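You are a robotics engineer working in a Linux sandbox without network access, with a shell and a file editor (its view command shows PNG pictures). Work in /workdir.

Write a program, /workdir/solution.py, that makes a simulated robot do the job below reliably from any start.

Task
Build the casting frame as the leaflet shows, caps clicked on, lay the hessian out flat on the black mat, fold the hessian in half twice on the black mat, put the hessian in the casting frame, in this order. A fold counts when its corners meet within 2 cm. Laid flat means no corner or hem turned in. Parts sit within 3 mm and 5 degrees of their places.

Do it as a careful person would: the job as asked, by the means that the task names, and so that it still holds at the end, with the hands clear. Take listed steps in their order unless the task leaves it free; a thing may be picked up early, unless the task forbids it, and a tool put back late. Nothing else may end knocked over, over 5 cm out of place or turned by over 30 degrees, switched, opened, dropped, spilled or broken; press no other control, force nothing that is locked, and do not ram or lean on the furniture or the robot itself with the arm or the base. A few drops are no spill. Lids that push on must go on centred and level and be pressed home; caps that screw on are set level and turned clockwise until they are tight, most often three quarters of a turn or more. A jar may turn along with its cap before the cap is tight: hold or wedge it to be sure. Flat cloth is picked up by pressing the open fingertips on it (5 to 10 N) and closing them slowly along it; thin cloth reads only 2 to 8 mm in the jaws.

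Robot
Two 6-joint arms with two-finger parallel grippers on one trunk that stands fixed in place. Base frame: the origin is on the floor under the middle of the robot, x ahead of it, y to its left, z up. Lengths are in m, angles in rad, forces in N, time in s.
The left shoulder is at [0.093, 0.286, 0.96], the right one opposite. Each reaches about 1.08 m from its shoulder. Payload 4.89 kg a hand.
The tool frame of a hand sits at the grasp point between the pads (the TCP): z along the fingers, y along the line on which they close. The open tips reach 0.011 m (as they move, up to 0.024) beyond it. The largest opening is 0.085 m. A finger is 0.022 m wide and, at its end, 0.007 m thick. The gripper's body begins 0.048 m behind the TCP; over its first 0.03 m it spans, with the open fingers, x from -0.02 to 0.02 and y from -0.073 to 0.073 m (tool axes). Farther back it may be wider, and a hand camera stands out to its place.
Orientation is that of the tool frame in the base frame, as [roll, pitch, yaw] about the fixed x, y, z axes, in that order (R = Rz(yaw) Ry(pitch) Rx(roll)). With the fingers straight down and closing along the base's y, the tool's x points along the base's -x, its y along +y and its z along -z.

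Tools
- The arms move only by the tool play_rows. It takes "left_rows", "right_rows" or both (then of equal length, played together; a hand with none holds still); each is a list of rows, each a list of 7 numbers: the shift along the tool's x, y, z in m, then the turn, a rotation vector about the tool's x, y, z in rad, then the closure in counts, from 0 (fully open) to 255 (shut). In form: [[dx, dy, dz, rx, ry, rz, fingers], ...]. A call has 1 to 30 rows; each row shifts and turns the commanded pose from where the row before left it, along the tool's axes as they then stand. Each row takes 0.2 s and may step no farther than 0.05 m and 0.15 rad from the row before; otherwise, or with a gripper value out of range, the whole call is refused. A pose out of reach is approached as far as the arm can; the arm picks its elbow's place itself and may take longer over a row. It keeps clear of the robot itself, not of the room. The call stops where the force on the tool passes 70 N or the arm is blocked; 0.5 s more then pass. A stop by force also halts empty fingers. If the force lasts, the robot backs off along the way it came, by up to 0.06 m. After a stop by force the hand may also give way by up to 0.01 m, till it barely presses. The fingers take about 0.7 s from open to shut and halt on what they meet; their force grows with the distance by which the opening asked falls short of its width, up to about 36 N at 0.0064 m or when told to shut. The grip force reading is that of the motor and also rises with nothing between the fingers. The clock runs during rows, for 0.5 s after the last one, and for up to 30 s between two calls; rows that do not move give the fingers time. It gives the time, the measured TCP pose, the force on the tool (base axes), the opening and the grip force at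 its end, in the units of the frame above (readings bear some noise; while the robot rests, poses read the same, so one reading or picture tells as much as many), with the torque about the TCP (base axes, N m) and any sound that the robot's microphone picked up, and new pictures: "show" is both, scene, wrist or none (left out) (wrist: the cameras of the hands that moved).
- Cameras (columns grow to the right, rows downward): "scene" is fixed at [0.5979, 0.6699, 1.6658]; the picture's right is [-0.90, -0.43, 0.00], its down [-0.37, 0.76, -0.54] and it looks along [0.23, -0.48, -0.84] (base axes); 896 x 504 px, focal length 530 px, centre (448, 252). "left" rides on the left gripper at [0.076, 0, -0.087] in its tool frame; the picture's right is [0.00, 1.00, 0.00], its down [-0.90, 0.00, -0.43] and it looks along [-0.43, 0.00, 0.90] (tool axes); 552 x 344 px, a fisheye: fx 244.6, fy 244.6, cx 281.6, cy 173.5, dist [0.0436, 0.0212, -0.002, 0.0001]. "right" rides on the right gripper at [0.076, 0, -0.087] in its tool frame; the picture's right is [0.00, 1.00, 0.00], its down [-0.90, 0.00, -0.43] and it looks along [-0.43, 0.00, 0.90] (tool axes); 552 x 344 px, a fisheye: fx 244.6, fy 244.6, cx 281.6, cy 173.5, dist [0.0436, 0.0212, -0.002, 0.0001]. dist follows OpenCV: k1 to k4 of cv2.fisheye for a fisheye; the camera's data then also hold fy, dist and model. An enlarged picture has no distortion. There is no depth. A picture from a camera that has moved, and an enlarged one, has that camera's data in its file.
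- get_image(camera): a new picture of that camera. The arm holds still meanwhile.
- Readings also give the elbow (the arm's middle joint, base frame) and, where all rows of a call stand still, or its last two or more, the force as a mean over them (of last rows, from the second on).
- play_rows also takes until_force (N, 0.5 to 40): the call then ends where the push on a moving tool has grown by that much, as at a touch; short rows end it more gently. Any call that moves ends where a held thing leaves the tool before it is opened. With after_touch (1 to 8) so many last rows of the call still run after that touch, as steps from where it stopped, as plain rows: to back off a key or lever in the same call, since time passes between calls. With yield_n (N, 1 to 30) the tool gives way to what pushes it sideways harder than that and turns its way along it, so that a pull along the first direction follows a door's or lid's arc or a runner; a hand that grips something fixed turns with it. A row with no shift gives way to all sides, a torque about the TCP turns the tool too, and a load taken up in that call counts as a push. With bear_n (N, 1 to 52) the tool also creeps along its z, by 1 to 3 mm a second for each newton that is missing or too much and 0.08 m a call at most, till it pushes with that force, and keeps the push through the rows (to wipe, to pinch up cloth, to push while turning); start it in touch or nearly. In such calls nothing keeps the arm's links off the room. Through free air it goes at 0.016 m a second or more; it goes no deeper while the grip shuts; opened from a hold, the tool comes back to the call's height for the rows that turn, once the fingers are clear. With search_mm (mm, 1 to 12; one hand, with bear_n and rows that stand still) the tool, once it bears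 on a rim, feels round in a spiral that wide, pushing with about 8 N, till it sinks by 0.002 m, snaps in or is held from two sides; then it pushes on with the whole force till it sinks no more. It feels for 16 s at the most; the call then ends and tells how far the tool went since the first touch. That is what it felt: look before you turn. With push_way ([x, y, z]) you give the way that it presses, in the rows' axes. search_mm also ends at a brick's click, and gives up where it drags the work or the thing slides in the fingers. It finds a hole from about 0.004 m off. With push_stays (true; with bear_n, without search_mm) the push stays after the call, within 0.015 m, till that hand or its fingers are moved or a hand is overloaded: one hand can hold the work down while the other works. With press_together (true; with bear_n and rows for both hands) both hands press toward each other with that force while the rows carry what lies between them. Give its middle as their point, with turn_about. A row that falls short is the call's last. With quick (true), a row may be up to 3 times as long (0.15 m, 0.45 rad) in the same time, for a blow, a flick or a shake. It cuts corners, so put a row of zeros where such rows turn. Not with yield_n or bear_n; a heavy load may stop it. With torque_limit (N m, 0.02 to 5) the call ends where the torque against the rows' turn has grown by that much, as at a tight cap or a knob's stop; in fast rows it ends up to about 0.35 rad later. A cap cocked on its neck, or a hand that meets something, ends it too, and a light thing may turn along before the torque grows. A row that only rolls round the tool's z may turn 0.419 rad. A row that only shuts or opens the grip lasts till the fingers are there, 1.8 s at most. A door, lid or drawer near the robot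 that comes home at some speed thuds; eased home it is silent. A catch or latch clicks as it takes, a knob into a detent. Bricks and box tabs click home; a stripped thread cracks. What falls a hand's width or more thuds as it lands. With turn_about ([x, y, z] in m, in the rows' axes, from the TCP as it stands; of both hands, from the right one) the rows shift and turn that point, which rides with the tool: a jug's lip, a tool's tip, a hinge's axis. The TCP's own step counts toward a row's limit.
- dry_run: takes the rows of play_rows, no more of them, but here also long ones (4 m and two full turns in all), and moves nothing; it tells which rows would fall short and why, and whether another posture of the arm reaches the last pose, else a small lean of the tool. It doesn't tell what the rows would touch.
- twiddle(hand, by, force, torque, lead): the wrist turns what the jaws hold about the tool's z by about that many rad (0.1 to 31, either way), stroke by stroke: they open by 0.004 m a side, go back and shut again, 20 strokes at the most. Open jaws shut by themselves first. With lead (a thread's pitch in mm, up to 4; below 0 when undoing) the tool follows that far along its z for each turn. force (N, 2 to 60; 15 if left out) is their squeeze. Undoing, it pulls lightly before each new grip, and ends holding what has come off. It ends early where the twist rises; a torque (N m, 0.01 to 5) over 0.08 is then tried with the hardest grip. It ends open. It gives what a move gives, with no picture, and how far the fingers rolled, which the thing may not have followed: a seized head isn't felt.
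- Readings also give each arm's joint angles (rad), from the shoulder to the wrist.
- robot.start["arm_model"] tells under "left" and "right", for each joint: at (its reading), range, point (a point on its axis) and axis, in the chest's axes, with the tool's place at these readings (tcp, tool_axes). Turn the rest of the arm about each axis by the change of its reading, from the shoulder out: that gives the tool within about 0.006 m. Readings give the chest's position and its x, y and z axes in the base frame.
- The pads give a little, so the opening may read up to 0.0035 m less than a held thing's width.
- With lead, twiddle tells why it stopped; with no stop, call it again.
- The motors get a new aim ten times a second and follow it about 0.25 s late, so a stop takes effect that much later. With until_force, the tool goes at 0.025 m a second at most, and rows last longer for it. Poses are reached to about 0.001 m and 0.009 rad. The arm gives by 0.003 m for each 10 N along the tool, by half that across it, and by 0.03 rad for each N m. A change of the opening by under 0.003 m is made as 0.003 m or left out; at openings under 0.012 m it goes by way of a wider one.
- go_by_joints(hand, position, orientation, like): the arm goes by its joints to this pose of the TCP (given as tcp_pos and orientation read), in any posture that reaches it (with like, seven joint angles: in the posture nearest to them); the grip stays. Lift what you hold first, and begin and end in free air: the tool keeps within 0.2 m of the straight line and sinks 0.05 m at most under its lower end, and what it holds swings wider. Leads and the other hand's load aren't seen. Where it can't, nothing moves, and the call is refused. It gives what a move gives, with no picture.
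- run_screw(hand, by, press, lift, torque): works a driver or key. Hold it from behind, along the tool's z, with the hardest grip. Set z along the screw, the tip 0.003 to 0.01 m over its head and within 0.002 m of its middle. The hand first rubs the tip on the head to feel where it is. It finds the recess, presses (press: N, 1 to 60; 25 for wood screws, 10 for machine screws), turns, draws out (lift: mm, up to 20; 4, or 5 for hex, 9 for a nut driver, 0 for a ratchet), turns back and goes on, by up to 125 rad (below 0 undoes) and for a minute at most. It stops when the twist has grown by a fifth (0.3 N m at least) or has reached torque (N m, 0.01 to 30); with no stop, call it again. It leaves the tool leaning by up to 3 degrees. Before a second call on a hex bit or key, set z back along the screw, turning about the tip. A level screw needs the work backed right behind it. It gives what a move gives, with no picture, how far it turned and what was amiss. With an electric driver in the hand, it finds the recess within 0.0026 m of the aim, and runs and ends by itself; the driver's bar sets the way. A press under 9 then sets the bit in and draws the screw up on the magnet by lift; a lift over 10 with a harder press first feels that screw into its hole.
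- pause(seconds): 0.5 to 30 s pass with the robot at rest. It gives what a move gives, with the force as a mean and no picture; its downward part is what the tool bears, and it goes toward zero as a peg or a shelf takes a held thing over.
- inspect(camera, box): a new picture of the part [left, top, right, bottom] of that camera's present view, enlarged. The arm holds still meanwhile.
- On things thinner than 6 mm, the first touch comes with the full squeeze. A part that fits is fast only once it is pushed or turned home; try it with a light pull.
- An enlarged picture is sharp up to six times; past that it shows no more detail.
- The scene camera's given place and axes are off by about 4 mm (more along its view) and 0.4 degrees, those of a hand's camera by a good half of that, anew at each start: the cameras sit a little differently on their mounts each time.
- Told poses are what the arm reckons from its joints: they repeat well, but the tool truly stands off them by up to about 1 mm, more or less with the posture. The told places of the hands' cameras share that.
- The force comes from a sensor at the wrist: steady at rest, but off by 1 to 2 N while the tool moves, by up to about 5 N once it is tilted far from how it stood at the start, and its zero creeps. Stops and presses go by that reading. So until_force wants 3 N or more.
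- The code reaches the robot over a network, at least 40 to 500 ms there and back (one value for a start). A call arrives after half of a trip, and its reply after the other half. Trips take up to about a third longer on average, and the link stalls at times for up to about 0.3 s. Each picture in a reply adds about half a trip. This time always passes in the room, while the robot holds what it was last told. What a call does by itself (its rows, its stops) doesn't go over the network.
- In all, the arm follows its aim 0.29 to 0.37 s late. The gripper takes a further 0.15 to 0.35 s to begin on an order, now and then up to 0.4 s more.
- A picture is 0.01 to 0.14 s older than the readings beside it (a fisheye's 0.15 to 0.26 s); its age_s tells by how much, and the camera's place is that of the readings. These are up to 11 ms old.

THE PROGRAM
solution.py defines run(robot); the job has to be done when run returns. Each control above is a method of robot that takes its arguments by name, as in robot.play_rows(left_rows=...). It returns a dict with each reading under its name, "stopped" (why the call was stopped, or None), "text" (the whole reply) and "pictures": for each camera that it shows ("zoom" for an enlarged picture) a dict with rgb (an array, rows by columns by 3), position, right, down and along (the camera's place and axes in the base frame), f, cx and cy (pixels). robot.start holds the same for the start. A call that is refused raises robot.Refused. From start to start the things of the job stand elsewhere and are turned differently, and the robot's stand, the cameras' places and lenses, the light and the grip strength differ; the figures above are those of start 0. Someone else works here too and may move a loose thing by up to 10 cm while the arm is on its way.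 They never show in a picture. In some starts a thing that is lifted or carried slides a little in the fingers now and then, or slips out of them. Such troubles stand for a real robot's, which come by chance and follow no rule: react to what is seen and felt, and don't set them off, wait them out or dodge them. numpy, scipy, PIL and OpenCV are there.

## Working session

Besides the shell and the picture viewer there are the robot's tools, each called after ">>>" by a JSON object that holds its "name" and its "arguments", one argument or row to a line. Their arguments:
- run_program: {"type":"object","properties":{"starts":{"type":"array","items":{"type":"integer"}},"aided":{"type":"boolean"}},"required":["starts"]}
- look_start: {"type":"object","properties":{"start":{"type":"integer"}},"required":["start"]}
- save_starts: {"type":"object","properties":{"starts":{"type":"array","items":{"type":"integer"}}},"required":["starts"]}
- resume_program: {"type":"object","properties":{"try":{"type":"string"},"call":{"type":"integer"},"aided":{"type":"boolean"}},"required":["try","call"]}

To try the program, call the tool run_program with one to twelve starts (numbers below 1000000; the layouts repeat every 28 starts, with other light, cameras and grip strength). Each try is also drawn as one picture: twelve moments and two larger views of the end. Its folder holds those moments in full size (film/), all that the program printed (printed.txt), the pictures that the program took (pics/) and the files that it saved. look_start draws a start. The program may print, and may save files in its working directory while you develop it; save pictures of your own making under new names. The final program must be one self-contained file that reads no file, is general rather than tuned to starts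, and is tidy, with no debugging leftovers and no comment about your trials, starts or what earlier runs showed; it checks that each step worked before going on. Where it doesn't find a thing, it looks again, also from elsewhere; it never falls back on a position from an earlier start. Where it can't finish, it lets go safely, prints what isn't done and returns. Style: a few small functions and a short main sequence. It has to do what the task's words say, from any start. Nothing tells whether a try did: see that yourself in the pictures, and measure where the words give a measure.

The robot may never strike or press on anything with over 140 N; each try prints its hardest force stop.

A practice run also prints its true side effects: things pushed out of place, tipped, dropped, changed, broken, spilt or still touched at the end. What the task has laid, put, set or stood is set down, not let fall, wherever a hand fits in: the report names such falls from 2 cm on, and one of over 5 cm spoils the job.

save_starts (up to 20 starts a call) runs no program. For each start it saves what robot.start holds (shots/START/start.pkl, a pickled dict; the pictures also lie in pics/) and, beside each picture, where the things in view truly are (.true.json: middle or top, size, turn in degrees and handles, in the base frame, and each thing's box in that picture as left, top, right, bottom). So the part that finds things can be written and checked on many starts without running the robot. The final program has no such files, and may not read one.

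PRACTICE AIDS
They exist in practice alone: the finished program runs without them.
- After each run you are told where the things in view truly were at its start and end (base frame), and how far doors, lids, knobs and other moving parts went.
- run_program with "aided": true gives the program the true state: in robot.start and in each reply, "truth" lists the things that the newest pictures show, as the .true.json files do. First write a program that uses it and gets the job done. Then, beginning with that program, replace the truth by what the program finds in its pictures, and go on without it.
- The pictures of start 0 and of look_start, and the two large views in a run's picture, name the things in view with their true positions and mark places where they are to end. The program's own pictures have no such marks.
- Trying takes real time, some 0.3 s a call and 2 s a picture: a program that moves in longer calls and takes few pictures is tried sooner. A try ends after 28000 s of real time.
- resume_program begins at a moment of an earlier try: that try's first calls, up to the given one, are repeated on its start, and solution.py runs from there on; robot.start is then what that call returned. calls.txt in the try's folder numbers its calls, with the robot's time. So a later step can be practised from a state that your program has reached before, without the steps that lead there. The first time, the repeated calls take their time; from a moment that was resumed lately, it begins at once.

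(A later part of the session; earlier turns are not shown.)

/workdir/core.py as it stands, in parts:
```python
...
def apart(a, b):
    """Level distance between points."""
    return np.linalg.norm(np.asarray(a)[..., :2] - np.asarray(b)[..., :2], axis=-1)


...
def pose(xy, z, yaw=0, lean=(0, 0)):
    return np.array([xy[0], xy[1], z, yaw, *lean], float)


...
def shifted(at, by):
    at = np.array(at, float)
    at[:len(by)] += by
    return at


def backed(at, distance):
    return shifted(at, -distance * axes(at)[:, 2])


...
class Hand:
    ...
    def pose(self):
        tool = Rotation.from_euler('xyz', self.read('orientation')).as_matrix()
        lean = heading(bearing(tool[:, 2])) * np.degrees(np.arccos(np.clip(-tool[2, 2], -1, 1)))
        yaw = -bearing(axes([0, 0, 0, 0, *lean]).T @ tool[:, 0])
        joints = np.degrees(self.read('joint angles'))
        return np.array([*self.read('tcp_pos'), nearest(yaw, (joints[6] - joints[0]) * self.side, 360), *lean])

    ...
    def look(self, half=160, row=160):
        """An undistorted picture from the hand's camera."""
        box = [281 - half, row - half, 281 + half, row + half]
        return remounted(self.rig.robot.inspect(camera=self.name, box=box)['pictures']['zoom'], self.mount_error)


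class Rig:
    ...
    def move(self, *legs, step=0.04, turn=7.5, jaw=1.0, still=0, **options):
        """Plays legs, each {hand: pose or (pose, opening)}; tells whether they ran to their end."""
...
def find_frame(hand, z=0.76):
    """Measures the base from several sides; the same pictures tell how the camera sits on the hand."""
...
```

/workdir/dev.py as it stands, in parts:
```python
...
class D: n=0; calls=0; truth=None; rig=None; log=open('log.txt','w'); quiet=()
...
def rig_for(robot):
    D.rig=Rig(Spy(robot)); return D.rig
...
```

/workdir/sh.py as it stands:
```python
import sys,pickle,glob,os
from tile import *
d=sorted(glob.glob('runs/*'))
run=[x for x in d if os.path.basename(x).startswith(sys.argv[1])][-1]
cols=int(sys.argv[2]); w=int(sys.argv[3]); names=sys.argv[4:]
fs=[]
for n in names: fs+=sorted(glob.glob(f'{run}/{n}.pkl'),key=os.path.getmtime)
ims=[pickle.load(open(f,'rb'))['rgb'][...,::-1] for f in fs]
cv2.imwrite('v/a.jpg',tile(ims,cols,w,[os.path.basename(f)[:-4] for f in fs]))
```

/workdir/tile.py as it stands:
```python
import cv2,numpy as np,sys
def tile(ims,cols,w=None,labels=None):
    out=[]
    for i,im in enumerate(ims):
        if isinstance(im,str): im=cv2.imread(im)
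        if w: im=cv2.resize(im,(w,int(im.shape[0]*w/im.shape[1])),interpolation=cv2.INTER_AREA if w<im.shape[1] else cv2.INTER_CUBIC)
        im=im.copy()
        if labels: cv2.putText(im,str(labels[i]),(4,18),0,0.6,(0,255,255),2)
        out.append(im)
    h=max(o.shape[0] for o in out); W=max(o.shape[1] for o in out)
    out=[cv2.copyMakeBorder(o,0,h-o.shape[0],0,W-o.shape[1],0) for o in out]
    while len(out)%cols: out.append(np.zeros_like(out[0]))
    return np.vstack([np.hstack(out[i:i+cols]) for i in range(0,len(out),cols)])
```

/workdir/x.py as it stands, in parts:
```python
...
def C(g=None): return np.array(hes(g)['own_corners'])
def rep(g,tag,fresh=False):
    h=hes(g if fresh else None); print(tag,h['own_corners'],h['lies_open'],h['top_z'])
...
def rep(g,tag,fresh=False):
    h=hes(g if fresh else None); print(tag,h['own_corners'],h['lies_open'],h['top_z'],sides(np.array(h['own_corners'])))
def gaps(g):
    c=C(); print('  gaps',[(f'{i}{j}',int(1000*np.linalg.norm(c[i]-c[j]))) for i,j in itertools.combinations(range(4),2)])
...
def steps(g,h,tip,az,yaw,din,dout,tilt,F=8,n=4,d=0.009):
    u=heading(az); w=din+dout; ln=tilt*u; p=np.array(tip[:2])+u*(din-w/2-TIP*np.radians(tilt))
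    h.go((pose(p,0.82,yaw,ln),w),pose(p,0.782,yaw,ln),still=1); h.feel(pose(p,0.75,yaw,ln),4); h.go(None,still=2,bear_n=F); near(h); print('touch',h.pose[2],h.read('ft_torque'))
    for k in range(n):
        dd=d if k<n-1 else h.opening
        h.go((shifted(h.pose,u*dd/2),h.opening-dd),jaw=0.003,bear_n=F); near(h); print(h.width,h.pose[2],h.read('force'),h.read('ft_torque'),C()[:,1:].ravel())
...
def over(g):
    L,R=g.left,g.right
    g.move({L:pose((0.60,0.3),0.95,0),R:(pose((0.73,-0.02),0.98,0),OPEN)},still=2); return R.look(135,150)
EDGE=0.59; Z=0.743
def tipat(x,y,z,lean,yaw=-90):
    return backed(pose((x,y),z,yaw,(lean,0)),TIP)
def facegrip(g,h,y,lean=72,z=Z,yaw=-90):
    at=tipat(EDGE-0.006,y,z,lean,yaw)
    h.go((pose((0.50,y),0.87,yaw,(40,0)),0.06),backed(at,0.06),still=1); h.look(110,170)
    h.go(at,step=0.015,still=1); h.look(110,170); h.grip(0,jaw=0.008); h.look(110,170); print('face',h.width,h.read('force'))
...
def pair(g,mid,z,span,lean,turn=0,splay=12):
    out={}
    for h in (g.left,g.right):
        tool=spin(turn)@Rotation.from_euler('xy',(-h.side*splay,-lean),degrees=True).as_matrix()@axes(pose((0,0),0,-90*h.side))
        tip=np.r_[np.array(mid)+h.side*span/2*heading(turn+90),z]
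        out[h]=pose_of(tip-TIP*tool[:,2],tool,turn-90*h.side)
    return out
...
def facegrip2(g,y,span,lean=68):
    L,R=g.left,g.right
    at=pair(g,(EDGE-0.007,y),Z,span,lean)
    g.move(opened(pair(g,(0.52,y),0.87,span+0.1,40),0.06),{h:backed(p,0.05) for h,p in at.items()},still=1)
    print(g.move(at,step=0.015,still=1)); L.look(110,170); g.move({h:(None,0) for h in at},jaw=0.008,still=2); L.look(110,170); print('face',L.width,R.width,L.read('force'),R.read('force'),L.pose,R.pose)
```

>>> {"name": "resume_program", "arguments": {
  "try": "047_start10",
  "call": 61,
  "aided": true
}}

```text
start 10: the program ran to its end; ended at 126 s after 10 calls; force stops 0; side effects: none; picture: runs/049_start10/film.png
truly, at the start (base frame, m): long fence middle [0.953, 0.342, 0.758], turned -88.0 degrees; short fence middle [0.98, 0.02, 0.758], turned -90.0 degrees; long fence middle [1.017, 0.282, 0.758], turned -96.0 degrees; short fence middle [1.03, 0.02, 0.758], turned -90.0 degrees; pin cap middle [0.634, 0.468, 0.749], turned 38.0 degrees; pin cap middle [0.753, 0.497, 0.749], turned 8.0 degrees; pin cap middle [0.811, 0.475, 0.749], turned 1.0 degrees; pin cap middle [0.893, 0.449, 0.749], turned -10.0 degrees; hessian middle [0.782, -0.016, 0.759], its own corners [[0.764, 0.093, 0.743], [0.796, -0.004, 0.743], [0.867, -0.114, 0.743], [0.679, -0.031, 0.743]], 35% lying open; black mat top [0.785, -0.015, 0.742], turned -90.0 degrees; casting frame top [0.77, 0.305, 0.761], turned -90.0 degrees; red peg middle [0.79, -0.26, 0.748], turned -95.0 degrees; yellow peg middle [0.85, -0.26, 0.748], turned -86.0 degrees
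truly, at the end (base frame, m): long fence middle [0.953, 0.342, 0.758], turned -88.0 degrees; short fence middle [0.98, 0.02, 0.758], turned -90.0 degrees; long fence middle [1.017, 0.282, 0.758], turned -96.0 degrees; short fence middle [1.03, 0.02, 0.758], turned -90.0 degrees; pin cap middle [0.634, 0.468, 0.749], turned 38.0 degrees; pin cap middle [0.753, 0.497, 0.749], turned 8.0 degrees; pin cap middle [0.811, 0.475, 0.749], turned 1.0 degrees; pin cap middle [0.893, 0.449, 0.749], turned -10.0 degrees; hessian middle [0.773, -0.004, 0.747], its own corners [[0.834, 0.057, 0.744], [0.832, 0.054, 0.743], [0.832, 0.054, 0.764], [0.831, 0.058, 0.763]], 27% lying open; black mat top [0.785, -0.015, 0.742], turned -90.0 degrees; casting frame top [0.77, 0.305, 0.761], turned -90.0 degrees; red peg middle [0.79, -0.26, 0.748], turned -95.0 degrees; yellow peg middle [0.85, -0.26, 0.748], turned -86.0 degrees; blue tin middle [1.03, -0.17, 0.757], turned -90.0 degrees
[[0.834 0.057 0.745]
 [0.832 0.054 0.743]
 [0.579 0.034 0.717]
 [0.562 0.04  0.727]]
over [[0.834, 0.057, 0.745], [0.832, 0.054, 0.743], [0.774, 0.042, 0.759], [0.793, 0.054, 0.779]] 0.27 0.782 [0.004 0.061 0.03  0.053]
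calls 3 [  0.8097  -0.0082   0.779  -89.8484 -10.1187   0.2612]
open [[0.834, 0.057, 0.745], [0.832, 0.054, 0.743], [0.799, 0.048, 0.779], [0.815, 0.054, 0.776]] 0.26 0.781 [0.004 0.049 0.017 0.036]
comb [[0.834, 0.057, 0.744], [0.833, 0.054, 0.743], [0.832, 0.054, 0.765], [0.831, 0.058, 0.763]] 0.27 0.765 [0.003 0.022 0.005 0.019]
fold2 [[0.834, 0.057, 0.744], [0.832, 0.054, 0.743], [0.832, 0.054, 0.764], [0.831, 0.058, 0.763]] 0.27 0.764 [0.004 0.021 0.004 0.019]
  gaps [('01', 3), ('02', 20), ('03', 19), ('12', 21), ('13', 20), ('23', 4)]
calls 10
```

```bash
cd /workdir && python3 sh.py 049 4 380 'p00[2-9]'; cat runs/049*/log.txt
```

```text
(no output)
```

View /workdir/v/a.jpg

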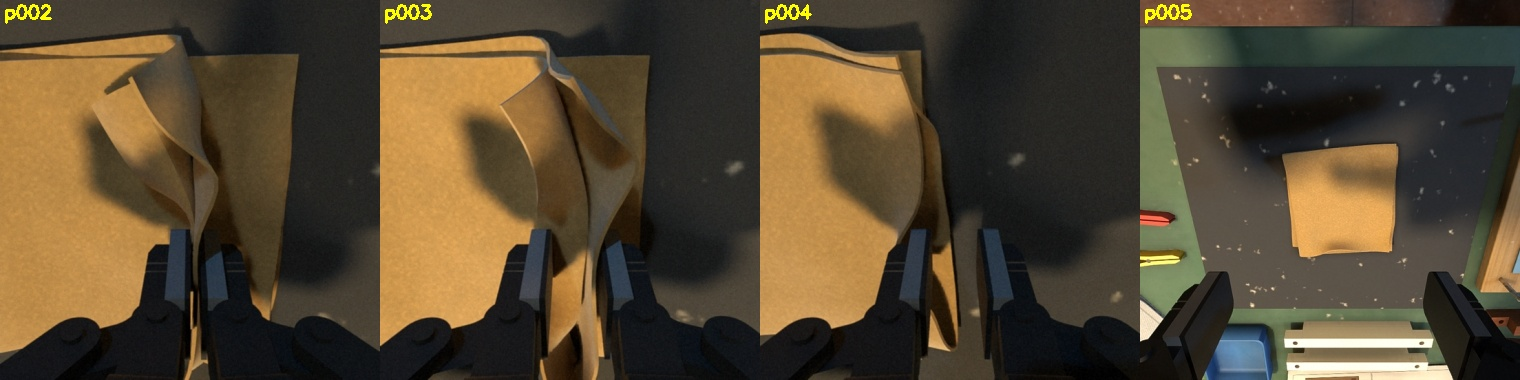

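```bash
cd /workdir && cat > solution.py <<'E'
import sys; sys.path.insert(0,'/workdir')
from x import *
def run(robot):
    g=rig_for(robot); L,R=g.left,g.right
    s={L:L.pose,R:R.pose}; print(s[L],s[R]); d=apart(s[L],s[R]); y0=s[L][1]
    e={L:pose((0.593,y0),s[L][2],0,(0,35)),R:pose((0.593+d,y0),s[R][2],0,(0,35))}
    g.move(e,step=0.012,still=1)
    g.move({h:(None,0.025) for h in s},still=2)
    g.move({h:shifted(e[h],(0,-0.03,0.027)) for h in s},{h:pose(e[h][:2]+(0,-0.03),0.86) for h in s})
    g.move({L:pose((0.55,0.2),0.92,-45),R:(pose((0.68,-0.02),0.98,0),OPEN)},still=2); R.look(135,150); rep(g,'slid'); c=C(); print('calls',D.calls)
    y=c[2:,1].mean()-0.064; span=0.094; xe=c[:2,0].mean(); dy=c[:2,1].mean()-c[2:,1].mean()
    R.go(pose((0.55,-0.2),0.92,45))
    facegrip2(g,y,span); print('calls',D.calls)
    T=lambda x,z,l,k:pair(g,(x,y+dy*k),Z+z,span,l)
    g.move(T(0.60,0.03,62,0.1),T(0.64,0.065,45,0.25),T(0.70,0.085,20,0.5),T(0.76,0.07,-5,0.75),T(0.80,0.045,-15,0.9),T(xe-0.026,0.024,-18,1),step=0.012,still=1); L.look(110,172); rep(g,'over'); print('calls',D.calls,L.pose,R.pose)
    g.move({h:(shifted(h.pose,(0.008,0)),0.016) for h in s},still=2); L.look(110,172); rep(g,'open')
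    g.move({h:shifted(h.pose,(0.03,0,-0.008)) for h in s},step=0.006,still=1); L.look(110,172); rep(g,'comb')
    g.move(T(xe,0.08,0,1),{L:pose((0.65,0.25),0.95,-45),R:pose((0.7,-0.2),0.95,45)}); over(g); rep(g,'fold2'); gaps(g); print('calls',D.calls)
E
```

```text
(no output)
```

>>> {"name": "resume_program", "arguments": {
  "try": "046_start10",
  "call": 49,
  "aided": true
}}

```text
start 10: the program ran to its end; ended at 141 s after 21 calls; force stops 0; side effects: none; picture: runs/050_start10/film.png
truly, at the start (base frame, m): long fence middle [0.953, 0.342, 0.758], turned -88.0 degrees; short fence middle [0.98, 0.02, 0.758], turned -90.0 degrees; long fence middle [1.017, 0.282, 0.758], turned -96.0 degrees; short fence middle [1.03, 0.02, 0.758], turned -90.0 degrees; pin cap middle [0.634, 0.468, 0.749], turned 38.0 degrees; pin cap middle [0.753, 0.497, 0.749], turned 8.0 degrees; pin cap middle [0.811, 0.475, 0.749], turned 1.0 degrees; pin cap middle [0.893, 0.449, 0.749], turned -10.0 degrees; hessian middle [0.782, -0.016, 0.759], its own corners [[0.764, 0.093, 0.743], [0.796, -0.004, 0.743], [0.867, -0.114, 0.743], [0.679, -0.031, 0.743]], 35% lying open; black mat top [0.785, -0.015, 0.742], turned -90.0 degrees; casting frame top [0.77, 0.305, 0.761], turned -90.0 degrees; red peg middle [0.79, -0.26, 0.748], turned -95.0 degrees; yellow peg middle [0.85, -0.26, 0.748], turned -86.0 degrees
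truly, at the end (base frame, m): long fence middle [0.953, 0.342, 0.758], turned -88.0 degrees; short fence middle [0.98, 0.02, 0.758], turned -90.0 degrees; long fence middle [1.017, 0.282, 0.758], turned -96.0 degrees; short fence middle [1.03, 0.02, 0.758], turned -90.0 degrees; pin cap middle [0.634, 0.468, 0.749], turned 38.0 degrees; pin cap middle [0.753, 0.497, 0.749], turned 8.0 degrees; pin cap middle [0.811, 0.475, 0.749], turned 1.0 degrees; pin cap middle [0.893, 0.449, 0.749], turned -10.0 degrees; hessian middle [0.782, -0.012, 0.746], its own corners [[0.845, 0.048, 0.745], [0.842, 0.045, 0.743], [0.845, 0.043, 0.756], [0.851, 0.046, 0.753]], 27% lying open; black mat top [0.785, -0.015, 0.742], turned -90.0 degrees; casting frame top [0.77, 0.305, 0.761], turned -90.0 degrees; red peg middle [0.79, -0.26, 0.748], turned -95.0 degrees; yellow peg middle [0.85, -0.26, 0.748], turned -86.0 degrees; blue tin middle [1.03, -0.17, 0.757], turned -90.0 degrees
[ 0.6628 -0.0711  0.773   2.4734 -1.2049 34.9646] [ 0.8791 -0.062   0.7739  2.1396 -1.5391 34.6644]
slid [[0.845, 0.048, 0.745], [0.842, 0.045, 0.743], [0.573, 0.044, 0.727], [0.571, 0.048, 0.735]] 0.52 0.757 [0.005 0.269 0.009 0.274]
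calls 5
True
face 0.0024 0.0024 [-0.9, -3.4, 0.2] [3.2, 0.3, 0.8] [  0.5614   0.0335   0.7516 -98.0847  66.7169 -15.3437] [ 0.5611 -0.0695  0.7513 98.4351 66.5097 15.7296]
calls 11
over [[0.845, 0.048, 0.745], [0.842, 0.045, 0.743], [0.82, 0.045, 0.776], [0.822, 0.049, 0.78]] 0.26 0.783 [0.005 0.04  0.006 0.042]
calls 14 [  0.8248   0.0346   0.7887 -88.0269 -17.43   -12.1986] [  0.825   -0.0698   0.7896  87.7319 -17.4606  12.5275]
open [[0.845, 0.048, 0.745], [0.842, 0.045, 0.743], [0.825, 0.042, 0.777], [0.831, 0.045, 0.778]] 0.26 0.778 [0.005 0.038 0.007 0.036]
comb [[0.845, 0.048, 0.745], [0.842, 0.045, 0.743], [0.845, 0.043, 0.756], [0.851, 0.046, 0.753]] 0.27 0.759 [0.005 0.013 0.007 0.01 ]
fold2 [[0.845, 0.048, 0.745], [0.842, 0.045, 0.743], [0.845, 0.043, 0.756], [0.851, 0.046, 0.753]] 0.27 0.759 [0.005 0.013 0.007 0.01 ]
  gaps [('01', 4), ('02', 12), ('03', 10), ('12', 13), ('13', 13), ('23', 7)]
calls 21
```

```bash
cd /workdir && python3 sh.py 050 4 380 'p00[1-9]'; cat runs/050*/log.txt
```

```text
(no output)
```

View /workdir/v/a.jpg

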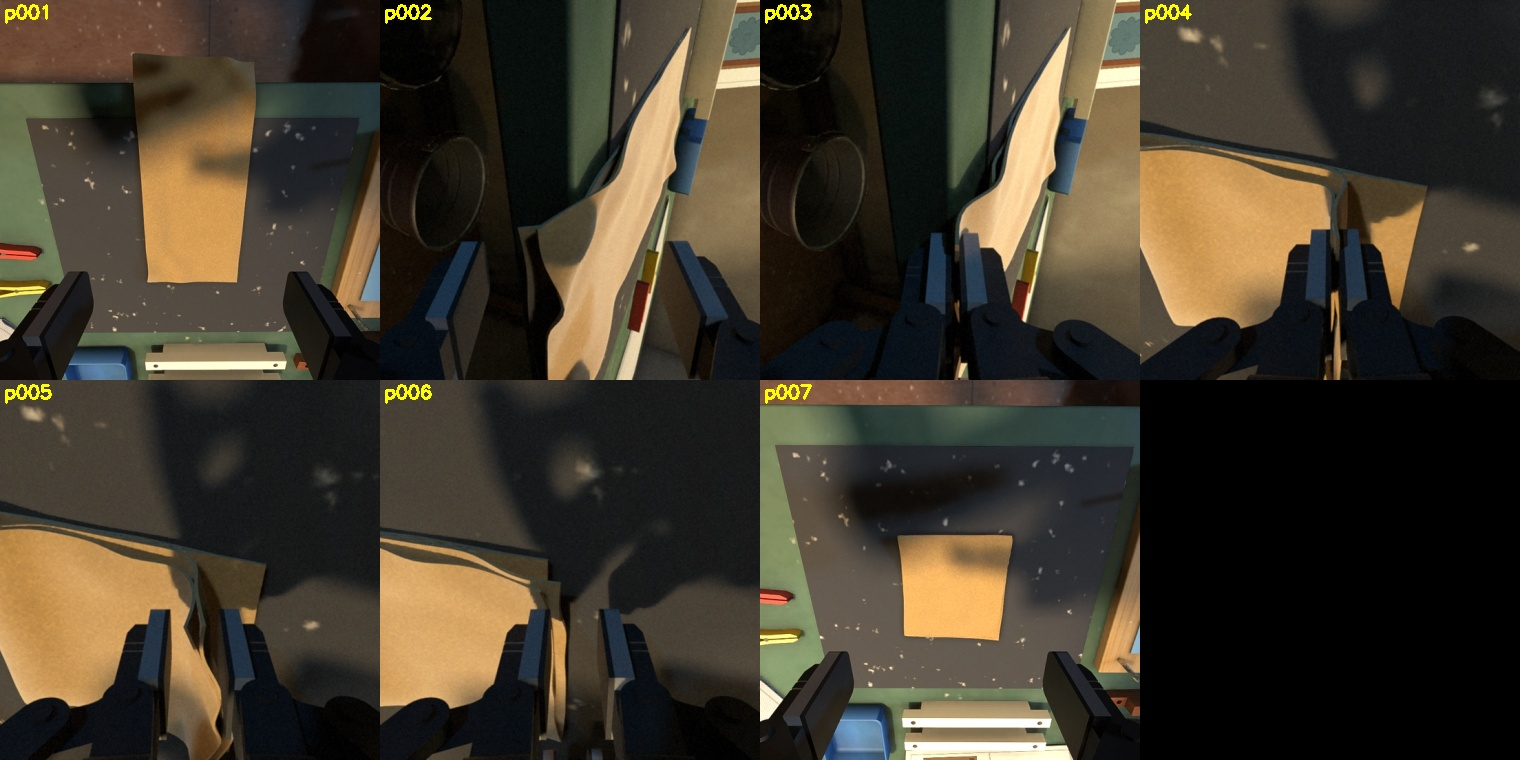

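```bash
cd /workdir && tail -2 runs/050_start10/calls.txt; cat > solution.py <<'E'
import sys; sys.path.insert(0,'/workdir')
from x import *
def run(robot):
    g=rig_for(robot); L,R=g.left,g.right
    y=-0.018
    R.go(pose((0.62,-0.3),0.95,0)); L.go(pose((0.72,y),0.88,-90)); L.look(110,130)
    steps(g,L,(0.703,y),0,-90,0.028,0.008,6,F=6,n=3); gaps(g)
    s=L.pose; print(s); x=EDGE-0.025+0.024
    L.go(pose((x,y),s[2]+0.002,-90),step=0.012,still=1); L.look(110,172); rep(g,'pulled'); gaps(g)
    L.go((shifted(L.pose,(-0.02,0)),0.04),still=2); L.go(pose((0.57,y),0.86,-90)); L.look(110,130); rep(g,'let go'); gaps(g); print('calls',D.calls)
    facegrip(g,L,y); print('calls',D.calls)
    T=lambda x,z,l,y=y:tipat(x,y,z,l)
    L.go(T(0.60,0.78,60),T(0.64,0.85,30),T(0.68,0.90,0),T(0.70,0.95,0),step=0.015,still=3); L.look(150,172); rep(g,'hang'); gaps(g)
    y=0.305
    L.go(T(0.84,0.95,0,y),step=0.02,still=3)
    L.go(T(0.84,0.885,0,y),T(0.815,0.855,5,y),T(0.77,0.815,20,y),T(0.735,0.785,35,y),T(0.725,0.772,35,y),step=0.012,still=1); L.look(120,172); rep(g,'down')
    L.go((None,0.02),still=2); L.go(shifted(L.pose,(-0.02,0,0.01)),backed(shifted(L.pose,(-0.02,0,0.01)),0.05),step=0.01); L.look(120,172)
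    L.go((pose((0.79,0.305),0.90,0),OPEN),still=1); L.look(110,130); rep(g,'end'); gaps(g)
E
```

```text
69 141.3 s play_rows
70 141.4 s inspect
```

>>> {"name": "resume_program", "arguments": {
  "try": "050_start10",
  "call": 70,
  "aided": true
}}

```text
start 10: the program ran to its end; ended at 199 s after 34 calls; force stops 0; side effects: none; picture: runs/051_start10/film.png
truly, at the start (base frame, m): long fence middle [0.953, 0.342, 0.758], turned -88.0 degrees; short fence middle [0.98, 0.02, 0.758], turned -90.0 degrees; long fence middle [1.017, 0.282, 0.758], turned -96.0 degrees; short fence middle [1.03, 0.02, 0.758], turned -90.0 degrees; pin cap middle [0.634, 0.468, 0.749], turned 38.0 degrees; pin cap middle [0.753, 0.497, 0.749], turned 8.0 degrees; pin cap middle [0.811, 0.475, 0.749], turned 1.0 degrees; pin cap middle [0.893, 0.449, 0.749], turned -10.0 degrees; hessian middle [0.782, -0.016, 0.759], its own corners [[0.764, 0.093, 0.743], [0.796, -0.004, 0.743], [0.867, -0.114, 0.743], [0.679, -0.031, 0.743]], 35% lying open; black mat top [0.785, -0.015, 0.742], turned -90.0 degrees; casting frame top [0.77, 0.305, 0.761], turned -90.0 degrees; red peg middle [0.79, -0.26, 0.748], turned -95.0 degrees; yellow peg middle [0.85, -0.26, 0.748], turned -86.0 degrees
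truly, at the end (base frame, m): long fence middle [0.953, 0.342, 0.758], turned -88.0 degrees; short fence middle [0.98, 0.02, 0.758], turned -90.0 degrees; long fence middle [1.017, 0.282, 0.758], turned -96.0 degrees; short fence middle [1.03, 0.02, 0.758], turned -90.0 degrees; pin cap middle [0.634, 0.468, 0.749], turned 38.0 degrees; pin cap middle [0.753, 0.497, 0.749], turned 8.0 degrees; pin cap middle [0.811, 0.475, 0.749], turned 1.0 degrees; pin cap middle [0.893, 0.449, 0.749], turned -10.0 degrees; hessian middle [0.77, 0.31, 0.765], its own corners [[0.836, 0.369, 0.762], [0.823, 0.369, 0.762], [0.834, 0.367, 0.775], [0.839, 0.369, 0.77]], 26% lying open; black mat top [0.785, -0.015, 0.742], turned -90.0 degrees; casting frame top [0.77, 0.305, 0.761], turned -90.0 degrees; red peg middle [0.79, -0.26, 0.748], turned -95.0 degrees; yellow peg middle [0.85, -0.26, 0.748], turned -86.0 degrees; grey t-shirt middle [0.894, -0.53, 0.742], its own corners (two of the hem, then the upper outer ends) [[0.634, -0.712, 0.742], [0.634, -0.348, 0.743], [1.021, -0.255, 0.743], [1.021, -0.805, 0.743]], the middle of its top edge [1.118, -0.53, 0.742], 100% lying open; casting frame leaflet middle [1.165, 0.12, 0.873], turned -87.0 degrees
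touch 0.7664 [0.14, 0.09, 0.07]
0.0264 0.7668 [-2.6, -0.8, 4.9] [0.1, 0.11, 0.05] [0.048 0.745 0.046 0.743 0.043 0.756 0.046 0.753]
0.018 0.7669 [-0.6, -1.4, 6.4] [0.11, -0.05, 0.02] [0.048 0.745 0.046 0.743 0.043 0.756 0.046 0.753]
0.0048 0.7679 [-3.7, -0.4, 5.1] [0.09, 0.02, 0.03] [0.048 0.745 0.046 0.743 0.044 0.755 0.046 0.752]
  gaps [('01', 4), ('02', 10), ('03', 8), ('12', 12), ('13', 12), ('23', 7)]
[  0.7279  -0.0185   0.7679 -89.8073   6.1078  -0.1517]
pulled [[0.712, 0.046, 0.745], [0.709, 0.044, 0.743], [0.709, 0.042, 0.756], [0.715, 0.044, 0.752]] 0.25 0.764 [0.004 0.013 0.007 0.008]
  gaps [('01', 4), ('02', 12), ('03', 7), ('12', 13), ('13', 10), ('23', 7)]
let go [[0.7, 0.046, 0.745], [0.698, 0.044, 0.743], [0.698, 0.042, 0.756], [0.703, 0.044, 0.753]] 0.26 0.756 [0.003 0.013 0.006 0.009]
  gaps [('01', 3), ('02', 11), ('03', 8), ('12', 13), ('13', 11), ('23', 6)]
calls 18
face 0.0044 [0.8, -3.8, 2.7]
calls 24
hang [[0.687, 0.041, 0.829], [0.686, 0.041, 0.833], [0.713, 0.047, 0.838], [0.709, 0.044, 0.83]] 0.06 0.97 [0.004 0.028 0.009 0.022]
  gaps [('01', 4), ('02', 28), ('03', 22), ('12', 28), ('13', 23), ('23', 9)]
down [[0.836, 0.369, 0.762], [0.823, 0.369, 0.762], [0.834, 0.367, 0.775], [0.839, 0.369, 0.77]] 0.24 0.79 [0.013 0.017 0.007 0.009]
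end [[0.836, 0.369, 0.762], [0.823, 0.369, 0.762], [0.834, 0.367, 0.775], [0.839, 0.369, 0.77]] 0.26 0.78 [0.013 0.017 0.007 0.009]
  gaps [('01', 13), ('02', 13), ('03', 8), ('12', 17), ('13', 17), ('23', 7)]
```

```bash
cd /workdir && python3 sh.py 051 5 310 'p0*'; cat runs/051*/log.txt
```

```text
(no output)
```

View /workdir/v/a.jpg

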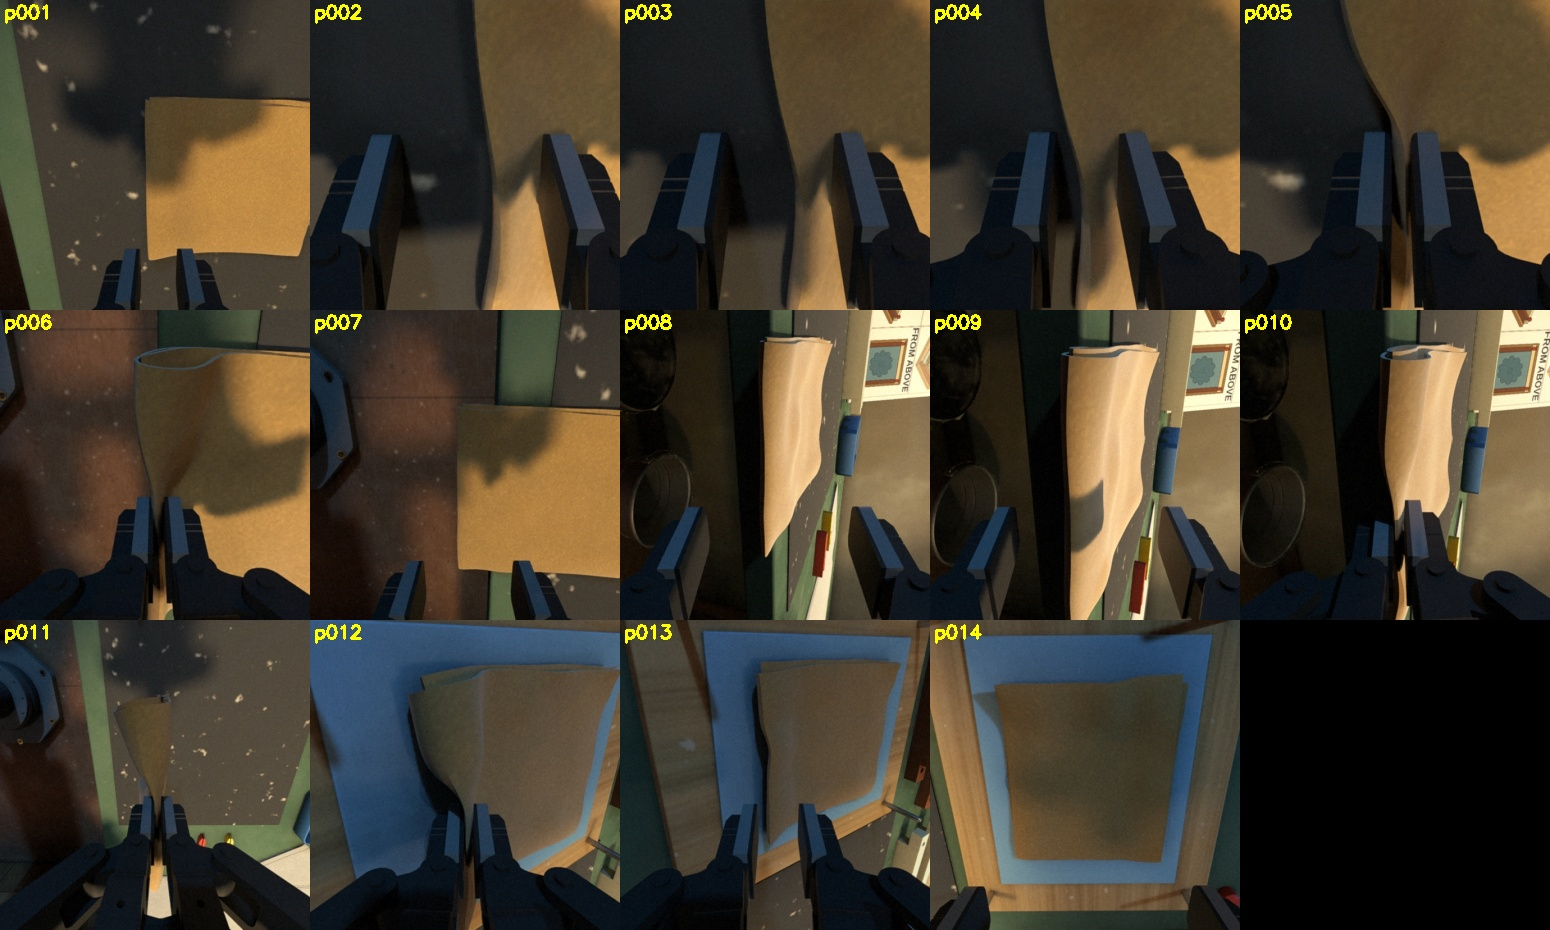

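```bash
cd /workdir && cat > solution.py <<'E'
import sys; sys.path.insert(0,'/workdir')
from x import *
def run(robot):
    g=rig_for(robot); L,R=g.left,g.right
    R.go(pose((0.55,-0.35),1.05,0))
    F=find_frame(L); pickle.dump(tuple(F),open('frame.pk','wb'))
    for at in (pose((0.80,-0.015),1.0,0),pose((0.78,0.04),0.98,-90),pose((0.72,-0.015),1.0,0),pose((0.66,-0.015),0.98,0)):
        L.go(at,still=2); L.look(150,150)
E
```

```text
(no output)
```

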